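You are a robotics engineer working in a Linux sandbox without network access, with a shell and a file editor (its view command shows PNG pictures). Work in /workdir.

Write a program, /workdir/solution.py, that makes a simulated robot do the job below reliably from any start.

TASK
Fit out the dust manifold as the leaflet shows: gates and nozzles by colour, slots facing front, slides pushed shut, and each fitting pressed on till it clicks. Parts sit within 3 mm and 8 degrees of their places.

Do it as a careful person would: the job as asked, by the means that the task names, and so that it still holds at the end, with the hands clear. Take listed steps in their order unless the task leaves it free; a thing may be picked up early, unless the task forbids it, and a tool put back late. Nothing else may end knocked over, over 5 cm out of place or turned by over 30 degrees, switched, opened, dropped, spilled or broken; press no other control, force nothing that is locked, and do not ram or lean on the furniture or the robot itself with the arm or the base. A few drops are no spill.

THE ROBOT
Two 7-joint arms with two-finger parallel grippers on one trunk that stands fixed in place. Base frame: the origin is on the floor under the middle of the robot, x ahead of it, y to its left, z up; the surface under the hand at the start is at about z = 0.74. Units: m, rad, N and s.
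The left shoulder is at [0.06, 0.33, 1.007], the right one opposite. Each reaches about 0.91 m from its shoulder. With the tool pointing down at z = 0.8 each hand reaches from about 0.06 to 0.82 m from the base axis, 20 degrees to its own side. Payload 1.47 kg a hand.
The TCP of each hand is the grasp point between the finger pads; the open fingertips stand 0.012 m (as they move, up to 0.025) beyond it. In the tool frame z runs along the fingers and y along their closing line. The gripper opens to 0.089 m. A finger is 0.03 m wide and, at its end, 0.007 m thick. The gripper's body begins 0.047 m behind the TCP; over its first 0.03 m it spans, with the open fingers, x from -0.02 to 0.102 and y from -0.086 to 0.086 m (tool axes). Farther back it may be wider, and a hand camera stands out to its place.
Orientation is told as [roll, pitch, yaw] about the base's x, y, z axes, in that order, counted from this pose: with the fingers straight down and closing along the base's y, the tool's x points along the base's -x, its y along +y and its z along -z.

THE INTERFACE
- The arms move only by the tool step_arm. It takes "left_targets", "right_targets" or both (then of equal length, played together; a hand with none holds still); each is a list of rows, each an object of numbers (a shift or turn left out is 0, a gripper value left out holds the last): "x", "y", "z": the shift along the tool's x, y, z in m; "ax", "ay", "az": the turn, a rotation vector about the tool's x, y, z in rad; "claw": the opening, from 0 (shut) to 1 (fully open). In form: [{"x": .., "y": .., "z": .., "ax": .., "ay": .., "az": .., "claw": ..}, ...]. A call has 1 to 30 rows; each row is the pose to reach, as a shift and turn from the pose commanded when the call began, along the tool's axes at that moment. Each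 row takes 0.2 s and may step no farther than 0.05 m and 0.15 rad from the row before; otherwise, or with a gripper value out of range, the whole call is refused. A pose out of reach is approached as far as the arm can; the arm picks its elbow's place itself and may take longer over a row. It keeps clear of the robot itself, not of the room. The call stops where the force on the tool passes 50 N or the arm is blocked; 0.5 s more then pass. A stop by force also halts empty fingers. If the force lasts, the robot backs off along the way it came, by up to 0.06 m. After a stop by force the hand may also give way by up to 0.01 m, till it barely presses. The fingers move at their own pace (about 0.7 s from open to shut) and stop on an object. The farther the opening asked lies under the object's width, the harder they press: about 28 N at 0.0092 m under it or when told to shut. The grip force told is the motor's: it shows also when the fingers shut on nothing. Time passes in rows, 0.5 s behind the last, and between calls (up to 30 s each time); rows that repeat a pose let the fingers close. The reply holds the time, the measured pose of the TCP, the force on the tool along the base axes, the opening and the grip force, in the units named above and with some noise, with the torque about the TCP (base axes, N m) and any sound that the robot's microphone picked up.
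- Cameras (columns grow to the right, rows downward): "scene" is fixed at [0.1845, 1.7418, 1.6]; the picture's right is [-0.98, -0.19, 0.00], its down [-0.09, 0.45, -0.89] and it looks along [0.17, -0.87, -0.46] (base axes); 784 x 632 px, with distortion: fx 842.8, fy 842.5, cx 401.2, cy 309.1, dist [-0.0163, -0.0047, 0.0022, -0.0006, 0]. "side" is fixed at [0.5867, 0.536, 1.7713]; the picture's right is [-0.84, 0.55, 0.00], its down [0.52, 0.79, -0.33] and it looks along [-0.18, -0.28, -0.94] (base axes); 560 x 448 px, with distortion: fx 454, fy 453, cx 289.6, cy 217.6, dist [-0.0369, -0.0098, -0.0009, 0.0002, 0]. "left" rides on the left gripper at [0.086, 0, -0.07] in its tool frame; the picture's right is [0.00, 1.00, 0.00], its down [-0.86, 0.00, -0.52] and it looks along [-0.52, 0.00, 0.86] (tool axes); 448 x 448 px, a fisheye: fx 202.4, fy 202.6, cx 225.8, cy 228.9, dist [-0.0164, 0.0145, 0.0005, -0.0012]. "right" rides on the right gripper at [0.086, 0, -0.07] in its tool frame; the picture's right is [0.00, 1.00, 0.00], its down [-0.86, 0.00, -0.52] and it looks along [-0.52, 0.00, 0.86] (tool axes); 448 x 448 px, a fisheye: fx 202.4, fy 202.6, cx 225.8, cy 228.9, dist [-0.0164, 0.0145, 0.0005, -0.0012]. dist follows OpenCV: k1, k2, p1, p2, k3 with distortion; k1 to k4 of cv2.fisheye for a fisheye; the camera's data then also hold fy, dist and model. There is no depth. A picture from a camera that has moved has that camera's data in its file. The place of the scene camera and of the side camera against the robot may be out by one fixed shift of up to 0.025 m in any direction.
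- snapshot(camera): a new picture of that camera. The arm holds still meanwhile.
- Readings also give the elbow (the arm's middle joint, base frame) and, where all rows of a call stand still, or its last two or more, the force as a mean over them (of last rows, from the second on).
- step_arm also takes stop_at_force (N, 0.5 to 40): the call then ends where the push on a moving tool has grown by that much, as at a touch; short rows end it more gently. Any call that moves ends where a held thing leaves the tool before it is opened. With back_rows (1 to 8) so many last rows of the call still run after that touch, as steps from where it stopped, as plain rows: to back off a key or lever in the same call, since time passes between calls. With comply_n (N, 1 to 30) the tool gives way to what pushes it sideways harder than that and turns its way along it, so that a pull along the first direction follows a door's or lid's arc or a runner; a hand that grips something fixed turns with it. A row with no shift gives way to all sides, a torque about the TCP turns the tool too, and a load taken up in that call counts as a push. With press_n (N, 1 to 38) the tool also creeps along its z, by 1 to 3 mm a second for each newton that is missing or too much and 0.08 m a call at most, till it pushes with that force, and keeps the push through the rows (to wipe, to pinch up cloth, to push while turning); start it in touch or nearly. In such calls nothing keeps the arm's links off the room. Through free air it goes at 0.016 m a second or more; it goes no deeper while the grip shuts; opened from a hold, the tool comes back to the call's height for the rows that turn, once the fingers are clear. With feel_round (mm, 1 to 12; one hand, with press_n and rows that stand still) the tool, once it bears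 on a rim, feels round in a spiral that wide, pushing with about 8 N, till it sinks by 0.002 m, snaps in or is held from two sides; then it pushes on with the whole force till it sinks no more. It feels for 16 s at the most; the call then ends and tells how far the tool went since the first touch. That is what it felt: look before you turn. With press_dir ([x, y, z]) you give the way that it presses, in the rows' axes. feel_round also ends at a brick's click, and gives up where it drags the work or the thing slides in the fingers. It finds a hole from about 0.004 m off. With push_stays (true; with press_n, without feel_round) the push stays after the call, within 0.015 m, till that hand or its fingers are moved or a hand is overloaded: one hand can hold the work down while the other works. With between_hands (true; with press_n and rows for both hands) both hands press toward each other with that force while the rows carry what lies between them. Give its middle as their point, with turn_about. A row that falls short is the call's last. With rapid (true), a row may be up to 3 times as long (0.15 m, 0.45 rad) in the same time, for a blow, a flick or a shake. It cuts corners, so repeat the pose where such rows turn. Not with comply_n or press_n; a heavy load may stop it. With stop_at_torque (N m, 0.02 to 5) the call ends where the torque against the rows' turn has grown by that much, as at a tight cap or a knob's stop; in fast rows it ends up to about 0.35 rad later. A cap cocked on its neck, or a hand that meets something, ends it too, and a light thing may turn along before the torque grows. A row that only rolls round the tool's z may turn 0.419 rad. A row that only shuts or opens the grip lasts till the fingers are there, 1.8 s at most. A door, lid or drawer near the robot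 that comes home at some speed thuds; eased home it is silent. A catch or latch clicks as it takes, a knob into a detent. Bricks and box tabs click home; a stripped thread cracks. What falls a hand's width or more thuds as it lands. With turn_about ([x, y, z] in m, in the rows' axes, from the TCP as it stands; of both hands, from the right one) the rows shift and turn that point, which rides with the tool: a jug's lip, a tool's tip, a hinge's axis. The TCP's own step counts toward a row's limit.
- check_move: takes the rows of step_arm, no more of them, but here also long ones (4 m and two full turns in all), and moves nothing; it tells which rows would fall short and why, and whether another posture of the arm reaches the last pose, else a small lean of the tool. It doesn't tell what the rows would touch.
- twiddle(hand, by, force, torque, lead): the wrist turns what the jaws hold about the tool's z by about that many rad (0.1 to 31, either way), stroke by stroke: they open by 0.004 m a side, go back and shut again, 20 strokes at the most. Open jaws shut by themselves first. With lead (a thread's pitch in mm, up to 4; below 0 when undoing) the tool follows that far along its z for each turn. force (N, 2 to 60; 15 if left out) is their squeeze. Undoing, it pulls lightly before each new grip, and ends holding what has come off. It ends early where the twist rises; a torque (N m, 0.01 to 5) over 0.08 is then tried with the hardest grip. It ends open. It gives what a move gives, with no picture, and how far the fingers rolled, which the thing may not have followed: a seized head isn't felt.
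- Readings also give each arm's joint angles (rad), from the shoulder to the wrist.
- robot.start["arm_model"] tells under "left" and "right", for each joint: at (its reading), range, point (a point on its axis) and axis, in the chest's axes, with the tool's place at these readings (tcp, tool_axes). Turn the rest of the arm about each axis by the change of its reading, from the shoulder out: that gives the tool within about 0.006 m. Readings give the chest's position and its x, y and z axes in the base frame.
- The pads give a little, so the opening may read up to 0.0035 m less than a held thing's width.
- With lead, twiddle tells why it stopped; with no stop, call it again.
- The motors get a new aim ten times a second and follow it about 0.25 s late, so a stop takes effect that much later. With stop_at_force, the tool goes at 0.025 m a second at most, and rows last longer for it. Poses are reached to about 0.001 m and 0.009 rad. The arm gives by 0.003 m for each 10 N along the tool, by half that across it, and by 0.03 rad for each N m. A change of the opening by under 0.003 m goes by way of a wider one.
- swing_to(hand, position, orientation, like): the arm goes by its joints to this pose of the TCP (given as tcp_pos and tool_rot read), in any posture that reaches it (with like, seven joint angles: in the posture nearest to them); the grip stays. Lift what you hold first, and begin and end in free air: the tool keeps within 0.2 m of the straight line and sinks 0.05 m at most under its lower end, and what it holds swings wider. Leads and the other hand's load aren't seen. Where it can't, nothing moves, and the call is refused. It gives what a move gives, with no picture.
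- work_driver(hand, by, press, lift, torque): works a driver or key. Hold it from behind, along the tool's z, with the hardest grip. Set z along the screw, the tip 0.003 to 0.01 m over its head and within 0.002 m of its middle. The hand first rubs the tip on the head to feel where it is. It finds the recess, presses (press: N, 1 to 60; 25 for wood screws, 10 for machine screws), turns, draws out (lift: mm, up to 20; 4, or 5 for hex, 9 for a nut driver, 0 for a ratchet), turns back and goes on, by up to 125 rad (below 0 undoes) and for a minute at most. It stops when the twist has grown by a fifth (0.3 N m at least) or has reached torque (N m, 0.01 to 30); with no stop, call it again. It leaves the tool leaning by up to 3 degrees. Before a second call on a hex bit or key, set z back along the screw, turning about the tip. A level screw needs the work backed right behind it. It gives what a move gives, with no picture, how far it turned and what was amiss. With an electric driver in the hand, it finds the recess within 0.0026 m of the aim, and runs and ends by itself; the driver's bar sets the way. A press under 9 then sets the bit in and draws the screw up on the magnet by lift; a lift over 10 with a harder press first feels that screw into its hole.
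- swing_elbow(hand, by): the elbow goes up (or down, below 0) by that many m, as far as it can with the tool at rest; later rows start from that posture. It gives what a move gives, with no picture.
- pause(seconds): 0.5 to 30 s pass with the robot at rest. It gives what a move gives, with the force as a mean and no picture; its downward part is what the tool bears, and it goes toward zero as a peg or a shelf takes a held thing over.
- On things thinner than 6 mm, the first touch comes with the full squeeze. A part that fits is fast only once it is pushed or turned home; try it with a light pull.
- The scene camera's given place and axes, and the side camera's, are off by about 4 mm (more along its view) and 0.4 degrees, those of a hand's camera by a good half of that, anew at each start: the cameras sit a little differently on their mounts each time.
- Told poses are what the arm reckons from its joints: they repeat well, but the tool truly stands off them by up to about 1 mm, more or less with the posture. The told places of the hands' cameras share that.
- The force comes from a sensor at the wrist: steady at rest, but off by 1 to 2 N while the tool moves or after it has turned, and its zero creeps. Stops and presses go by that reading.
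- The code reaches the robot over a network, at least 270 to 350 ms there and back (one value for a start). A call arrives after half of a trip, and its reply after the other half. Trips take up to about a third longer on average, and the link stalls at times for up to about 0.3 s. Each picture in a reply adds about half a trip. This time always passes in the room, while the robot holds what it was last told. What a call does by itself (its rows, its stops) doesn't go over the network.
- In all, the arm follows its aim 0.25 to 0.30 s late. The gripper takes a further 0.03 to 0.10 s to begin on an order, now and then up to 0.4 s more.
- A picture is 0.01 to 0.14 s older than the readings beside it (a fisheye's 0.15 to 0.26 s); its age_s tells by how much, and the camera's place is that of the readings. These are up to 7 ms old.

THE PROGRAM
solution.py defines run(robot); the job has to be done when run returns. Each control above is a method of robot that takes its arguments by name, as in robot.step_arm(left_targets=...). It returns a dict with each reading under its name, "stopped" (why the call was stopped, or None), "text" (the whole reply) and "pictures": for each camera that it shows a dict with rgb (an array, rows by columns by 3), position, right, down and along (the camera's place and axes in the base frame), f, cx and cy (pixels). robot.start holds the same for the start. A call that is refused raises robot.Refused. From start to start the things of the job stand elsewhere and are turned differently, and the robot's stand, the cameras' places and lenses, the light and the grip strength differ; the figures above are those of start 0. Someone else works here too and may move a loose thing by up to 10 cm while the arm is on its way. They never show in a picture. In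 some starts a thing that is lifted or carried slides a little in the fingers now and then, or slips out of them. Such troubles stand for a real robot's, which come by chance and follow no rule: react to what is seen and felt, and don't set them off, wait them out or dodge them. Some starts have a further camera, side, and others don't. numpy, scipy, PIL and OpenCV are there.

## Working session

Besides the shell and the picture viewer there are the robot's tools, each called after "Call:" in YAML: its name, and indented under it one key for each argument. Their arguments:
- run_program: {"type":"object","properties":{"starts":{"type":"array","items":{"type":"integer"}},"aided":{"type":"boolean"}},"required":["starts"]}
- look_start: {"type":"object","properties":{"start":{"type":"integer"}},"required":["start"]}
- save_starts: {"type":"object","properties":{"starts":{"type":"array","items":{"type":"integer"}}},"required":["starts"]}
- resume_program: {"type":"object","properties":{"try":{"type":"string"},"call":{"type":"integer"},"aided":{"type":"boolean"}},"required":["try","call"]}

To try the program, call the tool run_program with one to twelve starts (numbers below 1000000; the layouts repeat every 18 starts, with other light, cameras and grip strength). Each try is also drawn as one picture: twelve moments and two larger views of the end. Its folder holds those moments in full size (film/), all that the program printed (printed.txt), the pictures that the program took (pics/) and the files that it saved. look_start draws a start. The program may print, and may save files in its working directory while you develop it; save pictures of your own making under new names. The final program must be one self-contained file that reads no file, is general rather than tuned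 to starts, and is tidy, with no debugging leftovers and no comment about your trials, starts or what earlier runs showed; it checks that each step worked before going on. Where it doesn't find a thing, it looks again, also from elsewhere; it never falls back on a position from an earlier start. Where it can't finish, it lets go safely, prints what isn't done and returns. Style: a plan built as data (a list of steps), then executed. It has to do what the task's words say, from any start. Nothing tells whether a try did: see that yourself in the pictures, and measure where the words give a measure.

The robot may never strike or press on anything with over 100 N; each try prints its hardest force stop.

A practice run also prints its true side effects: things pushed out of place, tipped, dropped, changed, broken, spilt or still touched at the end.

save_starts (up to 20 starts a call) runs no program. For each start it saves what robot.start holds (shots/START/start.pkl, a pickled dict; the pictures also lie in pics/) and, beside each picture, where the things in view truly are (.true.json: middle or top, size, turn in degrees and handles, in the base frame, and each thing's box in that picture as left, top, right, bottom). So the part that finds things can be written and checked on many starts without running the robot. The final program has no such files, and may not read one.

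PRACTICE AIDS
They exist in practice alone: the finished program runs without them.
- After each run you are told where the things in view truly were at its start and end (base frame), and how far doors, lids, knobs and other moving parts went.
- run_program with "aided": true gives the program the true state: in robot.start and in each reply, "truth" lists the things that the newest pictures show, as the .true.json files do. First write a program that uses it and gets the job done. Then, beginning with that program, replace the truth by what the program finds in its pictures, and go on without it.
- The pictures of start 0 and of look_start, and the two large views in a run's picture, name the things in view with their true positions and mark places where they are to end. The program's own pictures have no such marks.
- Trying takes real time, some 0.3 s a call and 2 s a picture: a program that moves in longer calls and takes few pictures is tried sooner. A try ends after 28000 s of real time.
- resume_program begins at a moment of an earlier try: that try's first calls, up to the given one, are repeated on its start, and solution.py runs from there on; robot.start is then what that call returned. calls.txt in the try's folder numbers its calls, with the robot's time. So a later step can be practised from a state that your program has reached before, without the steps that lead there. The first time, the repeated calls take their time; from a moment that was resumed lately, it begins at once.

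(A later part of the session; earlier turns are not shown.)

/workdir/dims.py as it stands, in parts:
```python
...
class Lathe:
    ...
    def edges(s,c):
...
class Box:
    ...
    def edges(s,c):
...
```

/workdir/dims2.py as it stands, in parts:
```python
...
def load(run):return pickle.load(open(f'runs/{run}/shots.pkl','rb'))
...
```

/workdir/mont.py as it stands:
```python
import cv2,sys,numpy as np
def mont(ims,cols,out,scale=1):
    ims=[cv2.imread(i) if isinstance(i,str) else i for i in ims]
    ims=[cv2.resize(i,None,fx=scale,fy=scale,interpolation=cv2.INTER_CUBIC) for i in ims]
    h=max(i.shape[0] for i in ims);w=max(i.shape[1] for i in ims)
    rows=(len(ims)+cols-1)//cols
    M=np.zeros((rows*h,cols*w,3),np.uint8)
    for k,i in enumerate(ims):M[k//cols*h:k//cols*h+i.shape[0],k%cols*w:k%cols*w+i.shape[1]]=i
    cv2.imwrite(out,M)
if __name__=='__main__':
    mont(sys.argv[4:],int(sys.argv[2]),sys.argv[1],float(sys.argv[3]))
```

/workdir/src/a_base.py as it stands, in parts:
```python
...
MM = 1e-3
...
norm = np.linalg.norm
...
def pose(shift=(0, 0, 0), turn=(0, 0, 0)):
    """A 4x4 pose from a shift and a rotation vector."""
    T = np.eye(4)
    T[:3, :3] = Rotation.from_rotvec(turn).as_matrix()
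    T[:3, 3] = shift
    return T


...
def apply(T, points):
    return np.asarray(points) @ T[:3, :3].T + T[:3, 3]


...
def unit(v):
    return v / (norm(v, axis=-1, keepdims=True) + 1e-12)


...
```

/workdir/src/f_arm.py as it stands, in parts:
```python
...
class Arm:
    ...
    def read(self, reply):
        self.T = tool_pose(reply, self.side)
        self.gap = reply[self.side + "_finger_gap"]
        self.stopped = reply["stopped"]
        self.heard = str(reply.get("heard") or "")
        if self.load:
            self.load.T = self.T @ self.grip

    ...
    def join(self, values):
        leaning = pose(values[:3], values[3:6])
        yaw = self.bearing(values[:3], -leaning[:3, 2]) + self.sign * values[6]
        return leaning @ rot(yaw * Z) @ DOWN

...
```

Call:
run_program:
  starts: [0,2,3,4,6,8,9,11,12,13,15,17]
  aided: true

```text
start 0: the program ran to its end; ended at 85 s after 40 calls; force stops 0; side effects: none; picture: runs/006_start0/film.png
truly, at the start (base frame, m): gate slide middle [0.406, 0.336, 0.751], turned -180.0 degrees; gate slide middle [0.37, 0.238, 0.751], turned -70.0 degrees; gate slide middle [0.474, 0.254, 0.751], turned -51.0 degrees; blast gate middle [0.515, 0.477, 0.765], turned -169.0 degrees; hose nozzle middle [0.476, 0.117, 0.769], turned 119.0 degrees; blast gate middle [0.409, 0.665, 0.765], turned -81.0 degrees; hose nozzle middle [0.52, 0.037, 0.767], turned 10.0 degrees; blast gate middle [0.387, 0.424, 0.765], turned -55.0 degrees; hose nozzle middle [0.478, -0.114, 0.765], turned 133.0 degrees; pipe end cap middle [0.555, 0.603, 0.773], turned 9.0 degrees; vacuum hose cuff middle [0.611, -0.011, 0.773], turned -13.0 degrees; pipe rest middle [0.611, -0.011, 0.746], turned -118.0 degrees
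truly, at the end (base frame, m): gate slide middle [0.406, 0.336, 0.751], turned -180.0 degrees; gate slide middle [0.37, 0.238, 0.751], turned -70.0 degrees; gate slide middle [0.474, 0.254, 0.751], turned -51.0 degrees; blast gate middle [0.515, 0.477, 0.765], turned -169.0 degrees; hose nozzle middle [0.476, 0.117, 0.769], turned 119.0 degrees; blast gate middle [0.409, 0.665, 0.765], turned -81.0 degrees; hose nozzle middle [0.52, 0.037, 0.767], turned 10.0 degrees; blast gate middle [0.387, 0.424, 0.765], turned -55.0 degrees; hose nozzle middle [0.478, -0.114, 0.765], turned 133.0 degrees; pipe end cap middle [0.555, 0.603, 0.773], turned 9.0 degrees; vacuum hose cuff middle [0.611, -0.011, 0.773], turned -13.0 degrees; pipe rest middle [0.555, 0.603, 0.746], turned -101.0 degrees
calls 41 pics 17 cpu 0

start 2: the program ran to its end; ended at 73 s after 34 calls; force stops 0; side effects: none; picture: runs/006_start2/film.png
truly, at the start (base frame, m): gate slide middle [0.566, 0.188, 0.751], turned -68.0 degrees; gate slide middle [0.61, 0.036, 0.751], turned 9.0 degrees; gate slide middle [0.528, 0.06, 0.751], turned 94.0 degrees; blast gate middle [0.47, 0.331, 0.765], turned -103.0 degrees; hose nozzle middle [0.587, -0.139, 0.769], turned -120.0 degrees; blast gate middle [0.59, 0.392, 0.765], turned -79.0 degrees; hose nozzle middle [0.454, -0.023, 0.767], turned -62.0 degrees; blast gate middle [0.591, 0.301, 0.765], turned -59.0 degrees; hose nozzle middle [0.629, -0.231, 0.765], turned 130.0 degrees; pipe end cap middle [0.664, 0.536, 0.773], turned 32.0 degrees; vacuum hose cuff middle [0.689, -0.13, 0.773], turned 26.0 degrees; pipe rest middle [0.69, -0.13, 0.746], turned -78.0 degrees
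truly, at the end (base frame, m): gate slide middle [0.566, 0.188, 0.751], turned -68.0 degrees; gate slide middle [0.61, 0.036, 0.751], turned 9.0 degrees; gate slide middle [0.528, 0.06, 0.751], turned 94.0 degrees; blast gate middle [0.47, 0.331, 0.765], turned -103.0 degrees; hose nozzle middle [0.587, -0.139, 0.769], turned -120.0 degrees; blast gate middle [0.59, 0.392, 0.765], turned -79.0 degrees; hose nozzle middle [0.454, -0.023, 0.767], turned -62.0 degrees; blast gate middle [0.591, 0.301, 0.765], turned -59.0 degrees; hose nozzle middle [0.629, -0.231, 0.765], turned 130.0 degrees; pipe end cap middle [0.664, 0.536, 0.773], turned 32.0 degrees; vacuum hose cuff middle [0.689, -0.13, 0.773], turned 26.0 degrees
calls 35 pics 14 cpu 0

start 3: the program ran to its end; ended at 72 s after 34 calls; force stops 0; side effects: none; picture: runs/006_start3/film.png
truly, at the start (base frame, m): gate slide middle [0.602, 0.004, 0.751], turned 131.0 degrees; gate slide middle [0.553, 0.145, 0.751], turned 21.0 degrees; gate slide middle [0.485, 0.058, 0.751], turned 167.0 degrees; blast gate middle [0.597, 0.259, 0.765], turned 150.0 degrees; hose nozzle middle [0.472, -0.263, 0.769], turned -70.0 degrees; blast gate middle [0.57, 0.449, 0.765], turned -96.0 degrees; hose nozzle middle [0.476, -0.135, 0.767], turned -128.0 degrees; blast gate middle [0.484, 0.304, 0.765], turned -146.0 degrees; hose nozzle middle [0.608, -0.329, 0.765], turned 70.0 degrees; pipe end cap middle [0.712, 0.393, 0.773], turned -8.0 degrees; vacuum hose cuff middle [0.59, -0.224, 0.773], turned 46.0 degrees; pipe rest middle [0.59, -0.224, 0.746], turned -58.0 degrees
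truly, at the end (base frame, m): gate slide middle [0.602, 0.004, 0.751], turned 131.0 degrees; gate slide middle [0.553, 0.145, 0.751], turned 21.0 degrees; gate slide middle [0.485, 0.058, 0.751], turned 167.0 degrees; blast gate middle [0.597, 0.259, 0.765], turned 150.0 degrees; hose nozzle middle [0.472, -0.263, 0.769], turned -70.0 degrees; blast gate middle [0.57, 0.449, 0.765], turned -96.0 degrees; hose nozzle middle [0.476, -0.135, 0.767], turned -128.0 degrees; blast gate middle [0.484, 0.304, 0.765], turned -146.0 degrees; hose nozzle middle [0.608, -0.329, 0.765], turned 70.0 degrees; pipe end cap middle [0.712, 0.393, 0.773], turned -8.0 degrees; vacuum hose cuff middle [0.59, -0.224, 0.773], turned 46.0 degrees
calls 35 pics 14 cpu 0

start 4: the program ran to its end; ended at 71 s after 32 calls; force stops 0; side effects: none; picture: runs/006_start4/film.png
truly, at the start (base frame, m): gate slide middle [0.562, 0.105, 0.751], turned 47.0 degrees; gate slide middle [0.659, 0.099, 0.751], turned -22.0 degrees; gate slide middle [0.555, -0.061, 0.751], turned -153.0 degrees; blast gate middle [0.629, 0.236, 0.765], turned -65.0 degrees; hose nozzle middle [0.616, -0.159, 0.769], turned -97.0 degrees; blast gate middle [0.598, 0.443, 0.765], turned -128.0 degrees; hose nozzle middle [0.644, -0.075, 0.767], turned -56.0 degrees; blast gate middle [0.53, 0.292, 0.765], turned -87.0 degrees; hose nozzle middle [0.535, -0.368, 0.765], turned 175.0 degrees; pipe end cap middle [0.753, 0.367, 0.773], turned 37.0 degrees; vacuum hose cuff middle [0.707, -0.273, 0.773], turned 47.0 degrees
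truly, at the end (base frame, m): gate slide middle [0.562, 0.105, 0.751], turned 47.0 degrees; gate slide middle [0.659, 0.099, 0.751], turned -22.0 degrees; gate slide middle [0.555, -0.061, 0.751], turned -153.0 degrees; blast gate middle [0.629, 0.236, 0.765], turned -65.0 degrees; hose nozzle middle [0.616, -0.159, 0.769], turned -97.0 degrees; blast gate middle [0.598, 0.443, 0.765], turned -128.0 degrees; hose nozzle middle [0.644, -0.075, 0.767], turned -56.0 degrees; blast gate middle [0.53, 0.292, 0.765], turned -87.0 degrees; hose nozzle middle [0.535, -0.368, 0.765], turned 175.0 degrees; pipe end cap middle [0.753, 0.367, 0.773], turned 37.0 degrees; vacuum hose cuff middle [0.707, -0.273, 0.773], turned 47.0 degrees
calls 33 pics 13 cpu 0

start 6: the program ran to its end; ended at 68 s after 30 calls; force stops 0; side effects: none; picture: runs/006_start6/film.png
truly, at the start (base frame, m): gate slide middle [0.469, 0.148, 0.751], turned -77.0 degrees; gate slide middle [0.562, 0.085, 0.751], turned 48.0 degrees; gate slide middle [0.456, 0.006, 0.751], turned 151.0 degrees; blast gate middle [0.63, 0.179, 0.765], turned -99.0 degrees; hose nozzle middle [0.602, -0.166, 0.769], turned -118.0 degrees; blast gate middle [0.636, 0.385, 0.765], turned -116.0 degrees; hose nozzle middle [0.518, -0.146, 0.767], turned 72.0 degrees; blast gate middle [0.45, 0.245, 0.765], turned -120.0 degrees; hose nozzle middle [0.64, -0.362, 0.765], turned 97.0 degrees; pipe end cap middle [0.744, 0.417, 0.773], turned -3.0 degrees; vacuum hose cuff middle [0.731, -0.324, 0.773], turned 11.0 degrees
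truly, at the end (base frame, m): gate slide middle [0.469, 0.148, 0.751], turned -77.0 degrees; gate slide middle [0.562, 0.085, 0.751], turned 48.0 degrees; gate slide middle [0.456, 0.006, 0.751], turned 151.0 degrees; blast gate middle [0.63, 0.179, 0.765], turned -99.0 degrees; hose nozzle middle [0.602, -0.166, 0.769], turned -118.0 degrees; blast gate middle [0.636, 0.385, 0.765], turned -116.0 degrees; hose nozzle middle [0.518, -0.146, 0.767], turned 72.0 degrees; blast gate middle [0.45, 0.245, 0.765], turned -120.0 degrees; hose nozzle middle [0.64, -0.362, 0.765], turned 97.0 degrees; pipe end cap middle [0.744, 0.417, 0.773], turned -3.0 degrees; vacuum hose cuff middle [0.731, -0.324, 0.773], turned 11.0 degrees
calls 31 pics 12 cpu 0

start 8: the program ran to its end; ended at 23 s after 12 calls; force stops 0; side effects: none; picture: runs/006_start8/film.png
truly, at the start (base frame, m): gate slide middle [0.52, 0.359, 0.751], turned 127.0 degrees; gate slide middle [0.546, 0.234, 0.751], turned -114.0 degrees; gate slide middle [0.563, 0.018, 0.751], turned 94.0 degrees; blast gate middle [0.495, 0.44, 0.765], turned -88.0 degrees; hose nozzle middle [0.435, -0.008, 0.769], turned -83.0 degrees; blast gate middle [0.544, 0.648, 0.765], turned 38.0 degrees; hose nozzle middle [0.462, 0.078, 0.767], turned 134.0 degrees; blast gate middle [0.533, 0.53, 0.765], turned -40.0 degrees; hose nozzle middle [0.429, -0.153, 0.765], turned 43.0 degrees; pipe end cap middle [0.653, 0.574, 0.773], turned 6.0 degrees; vacuum hose cuff middle [0.703, -0.057, 0.773], turned 18.0 degrees
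truly, at the end (base frame, m): gate slide middle [0.52, 0.359, 0.751], turned 127.0 degrees; gate slide middle [0.546, 0.234, 0.751], turned -114.0 degrees; gate slide middle [0.563, 0.018, 0.751], turned 94.0 degrees; blast gate middle [0.495, 0.44, 0.765], turned -88.0 degrees; hose nozzle middle [0.435, -0.008, 0.769], turned -83.0 degrees; blast gate middle [0.544, 0.648, 0.765], turned 38.0 degrees; hose nozzle middle [0.462, 0.078, 0.767], turned 134.0 degrees; blast gate middle [0.533, 0.53, 0.765], turned -40.0 degrees; hose nozzle middle [0.429, -0.153, 0.765], turned 43.0 degrees; pipe end cap middle [0.653, 0.574, 0.773], turned 6.0 degrees; vacuum hose cuff middle [0.703, -0.057, 0.773], turned 18.0 degrees; pipe rest middle [0.703, -0.057, 0.746], turned -86.0 degrees; leaflet middle [0.834, 0.235, 0.873], turned -98.0 degrees
Traceback (most recent call last):
  File "solution.py", line 250, in run
    try:_run(r)
        ~~~~^^^
  File "solution.py", line 229, in run
    a.go(moved(a.aim,.1*Z),park[a])
    ~~~~^^^^^^^^^^^^^^^^^^^^^^^^^^^
  File "solution.py", line 184, in go
    raise Setback(f"the {self.side} arm did not get there: {self.stopped or 'it fell short'}")
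<run_path>.Setback: the right arm did not get there: it fell short
Traceback (most recent call last):
  File "solution.py", line 250, in run
    try:_run(r)
        ~~~~^^^
  File "solution.py", line 229, in run
    a.go(moved(a.aim,.1*Z),park[a])
    ~~~~^^^^^^^^^^^^^^^^^^^^^^^^^^^
  File "solution.py", line 184, in go
    raise Setback(f"the {self.side} arm did not get there: {self.stopped or 'it fell short'}")
<run_path>.Setback: the right arm did not get there: it fell short

calls 13 pics 4 cpu 0

start 9: the program ran to its end; ended at 78 s after 34 calls; force stops 0; side effects: none; picture: runs/006_start9/film.png
truly, at the start (base frame, m): gate slide middle [0.571, 0.325, 0.751], turned -149.0 degrees; gate slide middle [0.537, 0.195, 0.751], turned -108.0 degrees; gate slide middle [0.559, 0.081, 0.751], turned -77.0 degrees; blast gate middle [0.611, 0.418, 0.765], turned -97.0 degrees; hose nozzle middle [0.52, -0.111, 0.769], turned -120.0 degrees; blast gate middle [0.645, 0.64, 0.765], turned -70.0 degrees; hose nozzle middle [0.478, 0.047, 0.767], turned 109.0 degrees; blast gate middle [0.447, 0.492, 0.765], turned -83.0 degrees; hose nozzle middle [0.595, -0.242, 0.765], turned -114.0 degrees; pipe end cap middle [0.704, 0.517, 0.773], turned 57.0 degrees; vacuum hose cuff middle [0.625, -0.121, 0.773], turned 0.0 degrees; pipe rest middle [0.625, -0.121, 0.746], turned -105.0 degrees
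truly, at the end (base frame, m): gate slide middle [0.571, 0.325, 0.751], turned -149.0 degrees; gate slide middle [0.537, 0.195, 0.751], turned -108.0 degrees; gate slide middle [0.559, 0.081, 0.751], turned -77.0 degrees; blast gate middle [0.611, 0.418, 0.765], turned -97.0 degrees; hose nozzle middle [0.52, -0.111, 0.769], turned -120.0 degrees; blast gate middle [0.645, 0.64, 0.765], turned -70.0 degrees; hose nozzle middle [0.478, 0.047, 0.767], turned 109.0 degrees; blast gate middle [0.447, 0.492, 0.765], turned -83.0 degrees; hose nozzle middle [0.595, -0.242, 0.765], turned -114.0 degrees; pipe end cap middle [0.704, 0.517, 0.773], turned 57.0 degrees; vacuum hose cuff middle [0.625, -0.121, 0.773], turned 0.0 degrees
calls 35 pics 14 cpu 0

start 11: the program ran to its end; ended at 81 s after 40 calls; force stops 0; side effects: none; picture: runs/006_start11/film.png
truly, at the start (base frame, m): gate slide middle [0.356, 0.323, 0.751], turned 142.0 degrees; gate slide middle [0.483, 0.121, 0.751], turned -43.0 degrees; gate slide middle [0.361, 0.11, 0.751], turned -6.0 degrees; blast gate middle [0.488, 0.367, 0.765], turned -90.0 degrees; hose nozzle middle [0.382, -0.001, 0.769], turned -124.0 degrees; blast gate middle [0.493, 0.564, 0.765], turned -87.0 degrees; hose nozzle middle [0.475, -0.073, 0.767], turned -121.0 degrees; blast gate middle [0.39, 0.419, 0.765], turned -93.0 degrees; hose nozzle middle [0.444, -0.222, 0.765], turned -76.0 degrees; pipe end cap middle [0.507, 0.457, 0.773], turned 55.0 degrees; vacuum hose cuff middle [0.673, -0.055, 0.773], turned 15.0 degrees; leaflet middle [0.747, 0.307, 0.873], turned -84.0 degrees; pipe rest middle [0.507, 0.457, 0.746], turned -55.0 degrees
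truly, at the end (base frame, m): gate slide middle [0.356, 0.323, 0.751], turned 142.0 degrees; gate slide middle [0.483, 0.121, 0.751], turned -43.0 degrees; gate slide middle [0.361, 0.11, 0.751], turned -6.0 degrees; blast gate middle [0.488, 0.367, 0.765], turned -90.0 degrees; hose nozzle middle [0.382, -0.001, 0.769], turned -124.0 degrees; blast gate middle [0.493, 0.564, 0.765], turned -87.0 degrees; hose nozzle middle [0.475, -0.073, 0.767], turned -121.0 degrees; blast gate middle [0.39, 0.419, 0.765], turned -93.0 degrees; hose nozzle middle [0.444, -0.222, 0.765], turned -76.0 degrees; pipe end cap middle [0.507, 0.457, 0.773], turned 55.0 degrees; vacuum hose cuff middle [0.673, -0.055, 0.773], turned 15.0 degrees; pipe rest middle [0.507, 0.457, 0.746], turned -55.0 degrees
calls 41 pics 17 cpu 0

start 12: the program ran to its end; ended at 77 s after 36 calls; force stops 0; side effects: none; picture: runs/006_start12/film.png
truly, at the start (base frame, m): gate slide middle [0.611, 0.189, 0.751], turned -95.0 degrees; gate slide middle [0.635, 0.019, 0.751], turned -84.0 degrees; gate slide middle [0.537, 0.101, 0.751], turned -100.0 degrees; blast gate middle [0.634, 0.29, 0.765], turned -93.0 degrees; hose nozzle middle [0.586, -0.091, 0.769], turned -179.0 degrees; blast gate middle [0.547, 0.497, 0.765], turned -9.0 degrees; hose nozzle middle [0.674, -0.11, 0.767], turned -120.0 degrees; blast gate middle [0.557, 0.418, 0.765], turned -90.0 degrees; hose nozzle middle [0.698, -0.348, 0.765], turned -146.0 degrees; pipe end cap middle [0.69, 0.455, 0.773], turned 20.0 degrees; vacuum hose cuff middle [0.692, -0.22, 0.773], turned -11.0 degrees
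truly, at the end (base frame, m): gate slide middle [0.611, 0.189, 0.751], turned -95.0 degrees; gate slide middle [0.635, 0.019, 0.751], turned -84.0 degrees; gate slide middle [0.537, 0.101, 0.751], turned -100.0 degrees; blast gate middle [0.634, 0.29, 0.765], turned -93.0 degrees; hose nozzle middle [0.586, -0.091, 0.769], turned -179.0 degrees; blast gate middle [0.547, 0.497, 0.765], turned -9.0 degrees; hose nozzle middle [0.674, -0.11, 0.767], turned -120.0 degrees; blast gate middle [0.557, 0.418, 0.765], turned -90.0 degrees; hose nozzle middle [0.698, -0.348, 0.765], turned -146.0 degrees; pipe end cap middle [0.69, 0.455, 0.773], turned 20.0 degrees; vacuum hose cuff middle [0.692, -0.22, 0.773], turned -11.0 degrees
calls 37 pics 15 cpu 0

start 13: the program ran to its end; ended at 82 s after 40 calls; force stops 0; side effects: none; picture: runs/006_start13/film.png
truly, at the start (base frame, m): gate slide middle [0.377, 0.289, 0.751], turned -140.0 degrees; gate slide middle [0.358, 0.194, 0.751], turned -64.0 degrees; gate slide middle [0.47, 0.188, 0.751], turned -81.0 degrees; blast gate middle [0.512, 0.295, 0.765], turned -76.0 degrees; hose nozzle middle [0.394, -0.073, 0.769], turned -8.0 degrees; blast gate middle [0.46, 0.568, 0.765], turned 179.0 degrees; hose nozzle middle [0.525, 0.016, 0.767], turned -61.0 degrees; blast gate middle [0.447, 0.382, 0.765], turned -86.0 degrees; hose nozzle middle [0.434, -0.204, 0.765], turned -36.0 degrees; pipe end cap middle [0.567, 0.43, 0.773], turned 36.0 degrees; vacuum hose cuff middle [0.526, -0.145, 0.773], turned -10.0 degrees; pipe rest middle [0.567, 0.43, 0.746], turned -74.0 degrees; pipe rest middle [0.526, -0.145, 0.746], turned -115.0 degrees; leaflet middle [0.832, 0.296, 0.873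], turned -97.0 degrees
truly, at the end (base frame, m): gate slide middle [0.377, 0.289, 0.751], turned -140.0 degrees; gate slide middle [0.358, 0.194, 0.751], turned -64.0 degrees; gate slide middle [0.47, 0.188, 0.751], turned -81.0 degrees; blast gate middle [0.512, 0.295, 0.765], turned -76.0 degrees; hose nozzle middle [0.394, -0.073, 0.769], turned -8.0 degrees; blast gate middle [0.46, 0.568, 0.765], turned 179.0 degrees; hose nozzle middle [0.525, 0.016, 0.767], turned -61.0 degrees; blast gate middle [0.447, 0.382, 0.765], turned -86.0 degrees; hose nozzle middle [0.434, -0.204, 0.765], turned -36.0 degrees; pipe end cap middle [0.567, 0.43, 0.773], turned 36.0 degrees; vacuum hose cuff middle [0.526, -0.145, 0.773], turned -10.0 degrees; pipe rest middle [0.567, 0.43, 0.746], turned -74.0 degrees
calls 41 pics 17 cpu 0

start 15: the program ran to its end; ended at 76 s after 36 calls; force stops 0; side effects: none; picture: runs/006_start15/film.png
truly, at the start (base frame, m): gate slide middle [0.528, 0.308, 0.751], turned -107.0 degrees; gate slide middle [0.432, 0.367, 0.751], turned 123.0 degrees; gate slide middle [0.473, 0.186, 0.751], turned -53.0 degrees; blast gate middle [0.526, 0.425, 0.765], turned -115.0 degrees; hose nozzle middle [0.445, 0.036, 0.769], turned -89.0 degrees; blast gate middle [0.565, 0.67, 0.765], turned -89.0 degrees; hose nozzle middle [0.555, 0.086, 0.767], turned 155.0 degrees; blast gate middle [0.438, 0.528, 0.765], turned -52.0 degrees; hose nozzle middle [0.556, -0.125, 0.765], turned -144.0 degrees; pipe end cap middle [0.736, 0.539, 0.773], turned 53.0 degrees; vacuum hose cuff middle [0.673, -0.02, 0.773], turned -9.0 degrees
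truly, at the end (base frame, m): gate slide middle [0.528, 0.308, 0.751], turned -107.0 degrees; gate slide middle [0.432, 0.367, 0.751], turned 123.0 degrees; gate slide middle [0.473, 0.186, 0.751], turned -53.0 degrees; blast gate middle [0.526, 0.425, 0.765], turned -115.0 degrees; hose nozzle middle [0.445, 0.036, 0.769], turned -89.0 degrees; blast gate middle [0.565, 0.67, 0.765], turned -89.0 degrees; hose nozzle middle [0.555, 0.086, 0.767], turned 155.0 degrees; blast gate middle [0.438, 0.528, 0.765], turned -52.0 degrees; hose nozzle middle [0.556, -0.125, 0.765], turned -144.0 degrees; pipe end cap middle [0.736, 0.539, 0.773], turned 53.0 degrees; vacuum hose cuff middle [0.673, -0.02, 0.773], turned -9.0 degrees
calls 37 pics 15 cpu 0

start 17: the program ran to its end; ended at 25 s after 12 calls; force stops 0; side effects: none; picture: runs/006_start17/film.png
truly, at the start (base frame, m): gate slide middle [0.455, 0.287, 0.751], turned -85.0 degrees; gate slide middle [0.565, 0.202, 0.751], turned -125.0 degrees; gate slide middle [0.508, 0.085, 0.751], turned -96.0 degrees; blast gate middle [0.548, 0.369, 0.765], turned -89.0 degrees; hose nozzle middle [0.493, -0.089, 0.769], turned -74.0 degrees; blast gate middle [0.664, 0.567, 0.765], turned 177.0 degrees; hose nozzle middle [0.592, 0.054, 0.767], turned -97.0 degrees; blast gate middle [0.466, 0.396, 0.765], turned -85.0 degrees; hose nozzle middle [0.607, -0.106, 0.765], turned -69.0 degrees; pipe end cap middle [0.674, 0.44, 0.773], turned -19.0 degrees; vacuum hose cuff middle [0.71, -0.085, 0.773], turned 11.0 degrees
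truly, at the end (base frame, m): gate slide middle [0.455, 0.287, 0.751], turned -85.0 degrees; gate slide middle [0.565, 0.202, 0.751], turned -125.0 degrees; gate slide middle [0.508, 0.085, 0.751], turned -96.0 degrees; blast gate middle [0.548, 0.369, 0.765], turned -89.0 degrees; hose nozzle middle [0.493, -0.089, 0.769], turned -74.0 degrees; blast gate middle [0.664, 0.567, 0.765], turned 177.0 degrees; hose nozzle middle [0.592, 0.054, 0.767], turned -97.0 degrees; blast gate middle [0.466, 0.396, 0.765], turned -85.0 degrees; hose nozzle middle [0.607, -0.106, 0.765], turned -69.0 degrees; pipe end cap middle [0.674, 0.44, 0.773], turned -19.0 degrees; vacuum hose cuff middle [0.71, -0.085, 0.773], turned 11.0 degrees; pipe rest middle [0.71, -0.085, 0.746], turned -94.0 degrees; leaflet middle [0.915, 0.275, 0.873], turned -92.0 degrees
Traceback (most recent call last):
  File "solution.py", line 250, in run
    try:_run(r)
        ~~~~^^^
  File "solution.py", line 229, in run
    a.go(moved(a.aim,.1*Z),park[a])
    ~~~~^^^^^^^^^^^^^^^^^^^^^^^^^^^
  File "solution.py", line 184, in go
    raise Setback(f"the {self.side} arm did not get there: {self.stopped or 'it fell short'}")
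<run_path>.Setback: the right arm did not get there: it fell short
Traceback (most recent call last):
  File "solution.py", line 250, in run
    try:_run(r)
        ~~~~^^^
  File "solution.py", line 229, in run
    a.go(moved(a.aim,.1*Z),park[a])
    ~~~~^^^^^^^^^^^^^^^^^^^^^^^^^^^
  File "solution.py", line 184, in go
    raise Setback(f"the {self.side} arm did not get there: {self.stopped or 'it fell short'}")
<run_path>.Setback: the right arm did not get there: it fell short

calls 13 pics 4 cpu 0
```

```bash
cd /workdir && cat > lg.py <<'E'
import pickle,cv2,sys,glob,numpy as np
def loadlog(run):
    L=pickle.load(open(f'runs/{run}/log.pkl','rb'))
    for n,k,r in L:
        if isinstance(r,dict):
            for p in (r.get('pictures') or {}).values():p['rgb']=cv2.imdecode(p['rgb'],1)
    return L
if __name__=='__main__':
    L=loadlog(sys.argv[1]);a=int(sys.argv[2]);b=int(sys.argv[3])
    f=lambda v,n:' '.join(f'{x:.{n}f}' for x in v)
    for i,(n,k,r) in list(enumerate(L))[a:b]:
        s=k.get('hand') or k.get('camera') or ('left' if 'left_targets' in k else 'right')
        if n in('snapshot','start'):print(i,n,s[0]);continue
        if n=='check_move' or not isinstance(r,dict):print(i,n,s[0],str(r.get('text') if isinstance(r,dict) else r)[:int(sys.argv[4]) if len(sys.argv)>4 else 130]);continue
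        print(i,n[:5],s[0],len(k.get(s+'_targets',[])),*[f'{x[:5]}={v}' for x,v in k.items() if np.isscalar(v) and x!='hand'],f"t{r['t']:.0f}|",f(np.array(r[s+'_tcp_pos'])*1000,1),'|',f(r[s+'_tool_rot'],3),'|F',f(r[s+'_contact_force'],0),'|g%.1f'%(r[s+'_finger_gap']*1000),'|q',f(r[s+'_joint angles'],1),r.get('heard') or '',(r['stopped'] or '')[:int(sys.argv[4]) if len(sys.argv)>4 else 30])
E
python lg.py 006_start8 0 20 300; python lg.py 006_start17 8 20 300;python lg.py 006_start0 0 50 | grep -v snap; python - <<'E'
from lg import *
print(loadlog('006_start8')[-1][2]['text'][-500:])
E
```

```text
0 start r
1 swing l 0 t3| 299.7 580.4 1050.0 | 0.002 0.002 2.007 |F -1 -1 1 |g88.8 |q 0.3 -0.8 -0.8 2.2 -0.5 1.5 -1.4  
2 swing r 0 t5| 299.8 -580.7 1049.9 | -0.004 0.002 -2.006 |F 1 0 -0 |g88.8 |q 0.3 -0.7 -0.8 2.2 -0.5 1.5 -1.5  
3 step_ r 20 t10| 520.7 -119.3 999.0 | -0.009 -0.002 0.002 |F 0 -0 -0 |g88.8 |q 1.1 0.1 -0.8 1.8 0.1 1.2 -2.8  
4 snapshot r
5 step_ r 1 t12| 520.6 -119.5 999.0 | -0.009 -0.002 0.002 |F 0 -0 -0 |g45.1 |q 1.1 0.1 -0.8 1.8 0.1 1.2 -2.8  
6 snapshot r
7 step_ r 1 t14| 520.6 -119.5 999.0 | -0.009 -0.002 0.002 |F 0 -0 0 |g88.8 |q 1.1 0.1 -0.8 1.8 0.1 1.2 -2.8  
8 step_ r 7 t17| 683.7 -60.3 870.3 | -0.002 -0.003 0.199 |F -0 -0 -0 |g88.8 |q 0.6 0.9 -0.3 1.1 0.3 1.2 -3.1  
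9 snapshot r
10 step_ r 14 t21| 699.3 -37.5 869.9 | 0.001 0.002 -1.400 |F 0 0 -0 |g88.8 |q 0.6 1.1 -0.5 0.8 0.4 1.4 -1.5  
11 snapshot r
12 step_ r 22 t23| 699.2 -37.5 929.4 | 0.003 0.002 -1.398 |F 0 0 -0 |g88.8 |q 0.5 1.1 -0.4 0.4 0.4 1.6 -1.4  
8 step_ r 7 t18| 690.8 -89.4 871.5 | -0.002 0.002 0.159 |F -0 0 -0 |g88.8 |q 0.6 0.9 -0.3 1.1 0.3 1.2 -3.1  
9 snapshot r
10 step_ r 14 t22| 707.5 -65.8 872.4 | 0.005 0.000 -1.438 |F 0 1 0 |g88.8 |q 0.6 1.0 -0.6 0.8 0.5 1.4 -1.5  
11 snapshot r
12 step_ r 22 t25| 706.5 -65.7 949.2 | 0.007 0.000 -1.438 |F 0 0 0 |g88.8 |q 0.5 1.1 -0.4 0.4 0.4 1.7 -1.4  
0 start r
1 swing l 0 t6| 299.9 580.1 1050.1 | -0.002 0.003 2.009 |F -0 1 -1 |g88.8 |q 0.3 -0.8 -0.8 2.2 -0.5 1.5 -1.4  
2 swing r 0 t8| 299.7 -579.8 1049.5 | 0.004 0.000 -2.010 |F 0 0 1 |g88.8 |q 0.3 -0.8 -0.8 2.2 -0.5 1.5 -1.4  
3 step_ r 20 t13| 518.3 -119.4 1000.3 | -0.002 0.002 0.007 |F -0 0 0 |g88.8 |q 1.3 0.2 -1.0 1.8 0.1 1.2 -2.8  
5 step_ r 1 t15| 518.3 -118.5 1000.3 | -0.002 0.002 0.007 |F 0 0 0 |g44.8 |q 1.3 0.2 -1.0 1.8 0.1 1.2 -2.8  
7 step_ r 1 t17| 518.3 -118.5 1000.3 | -0.002 0.002 0.007 |F 0 0 0 |g88.8 |q 1.3 0.2 -1.0 1.8 0.1 1.2 -2.8  
8 step_ r 6 t19| 590.4 -16.7 869.8 | 0.005 0.002 0.323 |F 0 0 0 |g88.8 |q 0.8 0.6 -0.3 1.5 0.2 1.1 -3.1  
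10 step_ r 14 t23| 604.9 8.4 871.1 | 0.000 0.001 -1.278 |F -0 0 0 |g88.8 |q 0.9 0.8 -0.6 1.3 0.4 1.2 -1.5  
12 step_ r 22 t29| 300.9 -580.9 1050.5 | 0.000 0.005 -2.004 |F 0 0 0 |g88.8 |q 0.4 -0.8 -0.8 2.2 -0.6 1.6 -1.4  
13 step_ l 18 t34| 518.9 278.6 999.2 | 0.002 0.004 -0.007 |F -0 0 0 |g88.8 |q 1.6 -0.3 -1.4 2.0 -0.3 1.2 -2.8  
15 step_ l 1 t36| 518.7 279.3 998.9 | 0.002 0.004 -0.006 |F 0 0 0 |g44.8 |q 1.6 -0.3 -1.4 2.0 -0.3 1.2 -2.8  
17 step_ l 1 t37| 518.7 279.3 998.9 | 0.002 0.004 -0.006 |F 0 0 0 |g88.4 |q 1.6 -0.3 -1.4 2.0 -0.3 1.2 -2.8  
18 step_ l 7 t40| 453.2 442.9 869.3 | 0.000 0.003 0.510 |F 0 0 -0 |g88.4 |q 1.2 -0.4 -1.4 2.4 -0.5 0.9 -2.5  
20 step_ l 14 t44| 550.5 417.3 869.7 | 0.003 0.000 2.115 |F -0 0 -1 |g88.4 |q 2.0 -0.4 -2.2 2.1 -0.4 0.9 -0.9  
22 step_ l 14 t48| 573.6 515.6 870.1 | -0.005 0.002 -2.571 |F -0 0 -1 |g88.4 |q 2.2 -0.4 -2.5 1.9 -0.3 0.9 0.4  
24 step_ l 11 t52| 391.1 732.7 869.5 | 0.004 0.000 -1.316 |F -0 0 -1 |g88.4 |q 1.8 -0.3 -2.6 2.0 -0.2 0.9 1.1  
26 step_ l 14 t56| 477.3 680.5 870.3 | 0.000 0.002 -2.915 |F -0 1 -1 |g88.4 |q 1.7 -0.5 -2.3 1.9 -0.4 1.0 -0.2  
28 step_ l 14 t60| 422.3 596.1 870.0 | -0.004 -0.002 1.768 |F -0 0 -1 |g88.4 |q 1.2 -0.3 -1.8 2.3 -0.4 0.9 -1.7  
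30 step_ l 13 t64| 324.8 391.8 870.0 | 0.002 0.002 0.478 |F -0 0 0 |g88.4 |q 0.6 -0.8 -0.9 2.8 -0.7 1.1 -2.3  
32 step_ l 14 t68| 421.2 362.5 870.1 | 0.004 -0.004 2.077 |F -0 1 -1 |g88.4 |q 0.7 -0.3 -0.7 2.6 -0.3 0.8 -0.9  
34 step_ l 14 t72| 446.7 459.8 870.1 | 0.001 -0.002 -2.602 |F -0 0 -2 |g88.4 |q 0.4 -0.1 -0.7 2.4 -0.1 0.8 0.3  
36 step_ l 10 t76| 555.3 622.9 869.0 | 0.000 0.000 -1.580 |F -0 0 -1 |g88.4 |q 0.1 0.6 -0.8 1.7 0.5 1.0 0.7  
38 step_ l 14 t80| 575.2 602.0 870.5 | -0.002 -0.002 3.105 |F -0 0 -2 |g88.4 |q -0.1 0.5 -0.5 1.7 0.3 1.0 -0.7  
40 step_ l 15 t84| 299.3 579.6 1049.8 | -0.003 0.000 2.011 |F -0 0 -1 |g88.4 |q -0.1 -0.6 -0.6 2.2 -0.3 1.4 -1.7  
e: [0.4, 0.4, -0.4]
right_torque: [-0.13, 0.06, 0.0]
right_finger_gap: 0.0888
right_grip_force: 0.0
right_joint angles: [0.525, 1.126, -0.436, 0.442, 0.393, 1.607, -1.4]
right_elbow: [0.3181, -0.2059, 1.0898]
right hand out of reach, approached as far as the arm can: row 2 (row 2: the arm is stretched; short by 0.007 m and 0.0 rad)
right joints allow a turn about the tool's z of: [4.538, -1.745]
chest position: [-0.0001, 0.0, 1.007]
chest axes: [[1.0, 0.0, 0.0], [0.0, 1.0, 0.0], [0.0, 0.0, 1.0]]
```

```bash
cd /workdir && cat > src/b_mesh.py <<'E'
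# ---------------------------------------------------------------- shapes

TABLE, RED, YELLOW, BLUE, GREEN, WHITE, BLACK, WOOD, VAGUE = range(9)
SHADED = 16                  # added to a material for the inside of a bore


class Shape:
    """A mesh of quads, each of one material, made of lofts."""

    def __init__(self, fine=True):
        self.sides, self.pitch = (48, 6.283) if fine else (16, 21)
        self.verts = np.zeros((0, 3))
        self.quads = np.zeros((0, 4), int)
        self.edges = np.zeros((0, 4), int)   # two vertices, two faces
        self.paint = np.zeros(0, int)

    def loft(self, paint, profile, place=np.eye(4)):
        """Adds a solid from rings (z, size[, material from here on]) in mm.

        A size is a radius or the half sides of a rectangle. The profile
        runs upward on the outside and downward in a bore."""
        angles = np.arange(self.sides) * 2 * np.pi / self.sides
        circle = np.c_[np.cos(angles), np.sin(angles)]
        square = np.clip(np.arcsin(circle) * 4 / np.pi, -1, 1)
        rings, paints = [], []
        for z, size, *change in profile:
            ring = np.c_[(square if np.ndim(size) else circle) * size, np.full(self.sides, z)]
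            if rings:
                last = rings[-1]
                n = max(1, int(np.ceil(norm(ring - last, axis=1).max() / self.pitch)))
                rings += [last + (ring - last) * i / n for i in range(1, n)]
                paints += [paint] * n
            rings.append(ring)
            paint = change[0] if change else paint
        v = len(self.verts) + np.arange(len(rings) * self.sides).reshape(-1, self.sides)
        f = len(self.quads) + np.arange(len(paints) * self.sides).reshape(-1, self.sides)
        w = np.roll(v, -1, 1)

        def table(*columns):
            return np.stack(columns, -1).reshape(-1, 4)

        self.verts = np.vstack([self.verts, apply(place, np.vstack(rings) * MM)])
        self.quads = np.vstack([self.quads, table(v[:-1], w[:-1], w[1:], v[1:])])
        self.edges = np.vstack([self.edges, table(v[1:-1], w[1:-1], f[:-1], f[1:]),
                                table(v[:-1], v[1:], f, np.roll(f, 1, 1))])
        self.paint = np.r_[self.paint, np.repeat(paints, self.sides)]
        corners = self.verts[self.quads]
        self.centres = corners.mean(1)
        self.normals = unit(np.cross(corners[:, 2] - corners[:, 0], corners[:, 3] - corners[:, 1]))
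        return self

    def box(self, paint, lo, hi, place=np.eye(4)):
        lo, hi = np.minimum(lo, hi), np.maximum(lo, hi)
        half, mid = (hi - lo)[:2] / 2, (hi + lo) / 2 * (MM, MM, 0)
        return self.loft(paint, [(lo[2], 0), (lo[2], half), (hi[2], half), (hi[2], 0)], place @ pose(mid))

    @functools.cached_property
    def cloud(self):
        """Points all over the surface, a few millimetres apart."""
        return self.verts[np.unique(np.round(self.verts / 0.0037), axis=0, return_index=True)[1]]

    def outline(self, eye):
        """Ends of the edges that may bound a material as seen from eye, and their faces."""
        front = ((eye - self.centres) * self.normals).sum(1) > 0
        a, b, f, g = self.edges.T
        keep = (front[f] != front[g]) | (front[f] & (self.paint[f] != self.paint[g]))
        return self.verts[a[keep]], self.verts[b[keep]], np.where(front[f], f, g)[keep]


E
cat > t1.py <<'E'
from lg import *
from mont import mont
for f in ('a_base','b_mesh','d_view'):exec(open(f'src/{f}.py').read())
ims=[]
for run,idx in [('006_start0',(14,38+1)),('006_start2',(4,14)),('006_start3',(4,14)),('006_start4',(4,14)),('006_start11',(4,14)),('006_start12',(4,14)),('006_start13',(4,14)),('006_start15',(4,14))]:
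    L=loadlog(run)
    for i in idx:
        while L[i][0]!='snapshot':i-=1
        ims.append(list(L[i][2]['pictures'].values())[0]['rgb'][:380,:,::-1])
mont(ims,4,'v/a.png',1.05)
E
python t1.py
```

```text
Traceback (most recent call last):
  File "/workdir/t1.py", line 3, in <module>
    for f in ('a_base','b_mesh','d_view'):exec(open(f'src/{f}.py').read())
                                          ~~~~^^^^^^^^^^^^^^^^^^^^^^^^^^^^
  File "<string>", line 7, in <module>
  File "<string>", line 57, in Shape
NameError: name 'functools' is not defined. Did you forget to import 'functools'?
```

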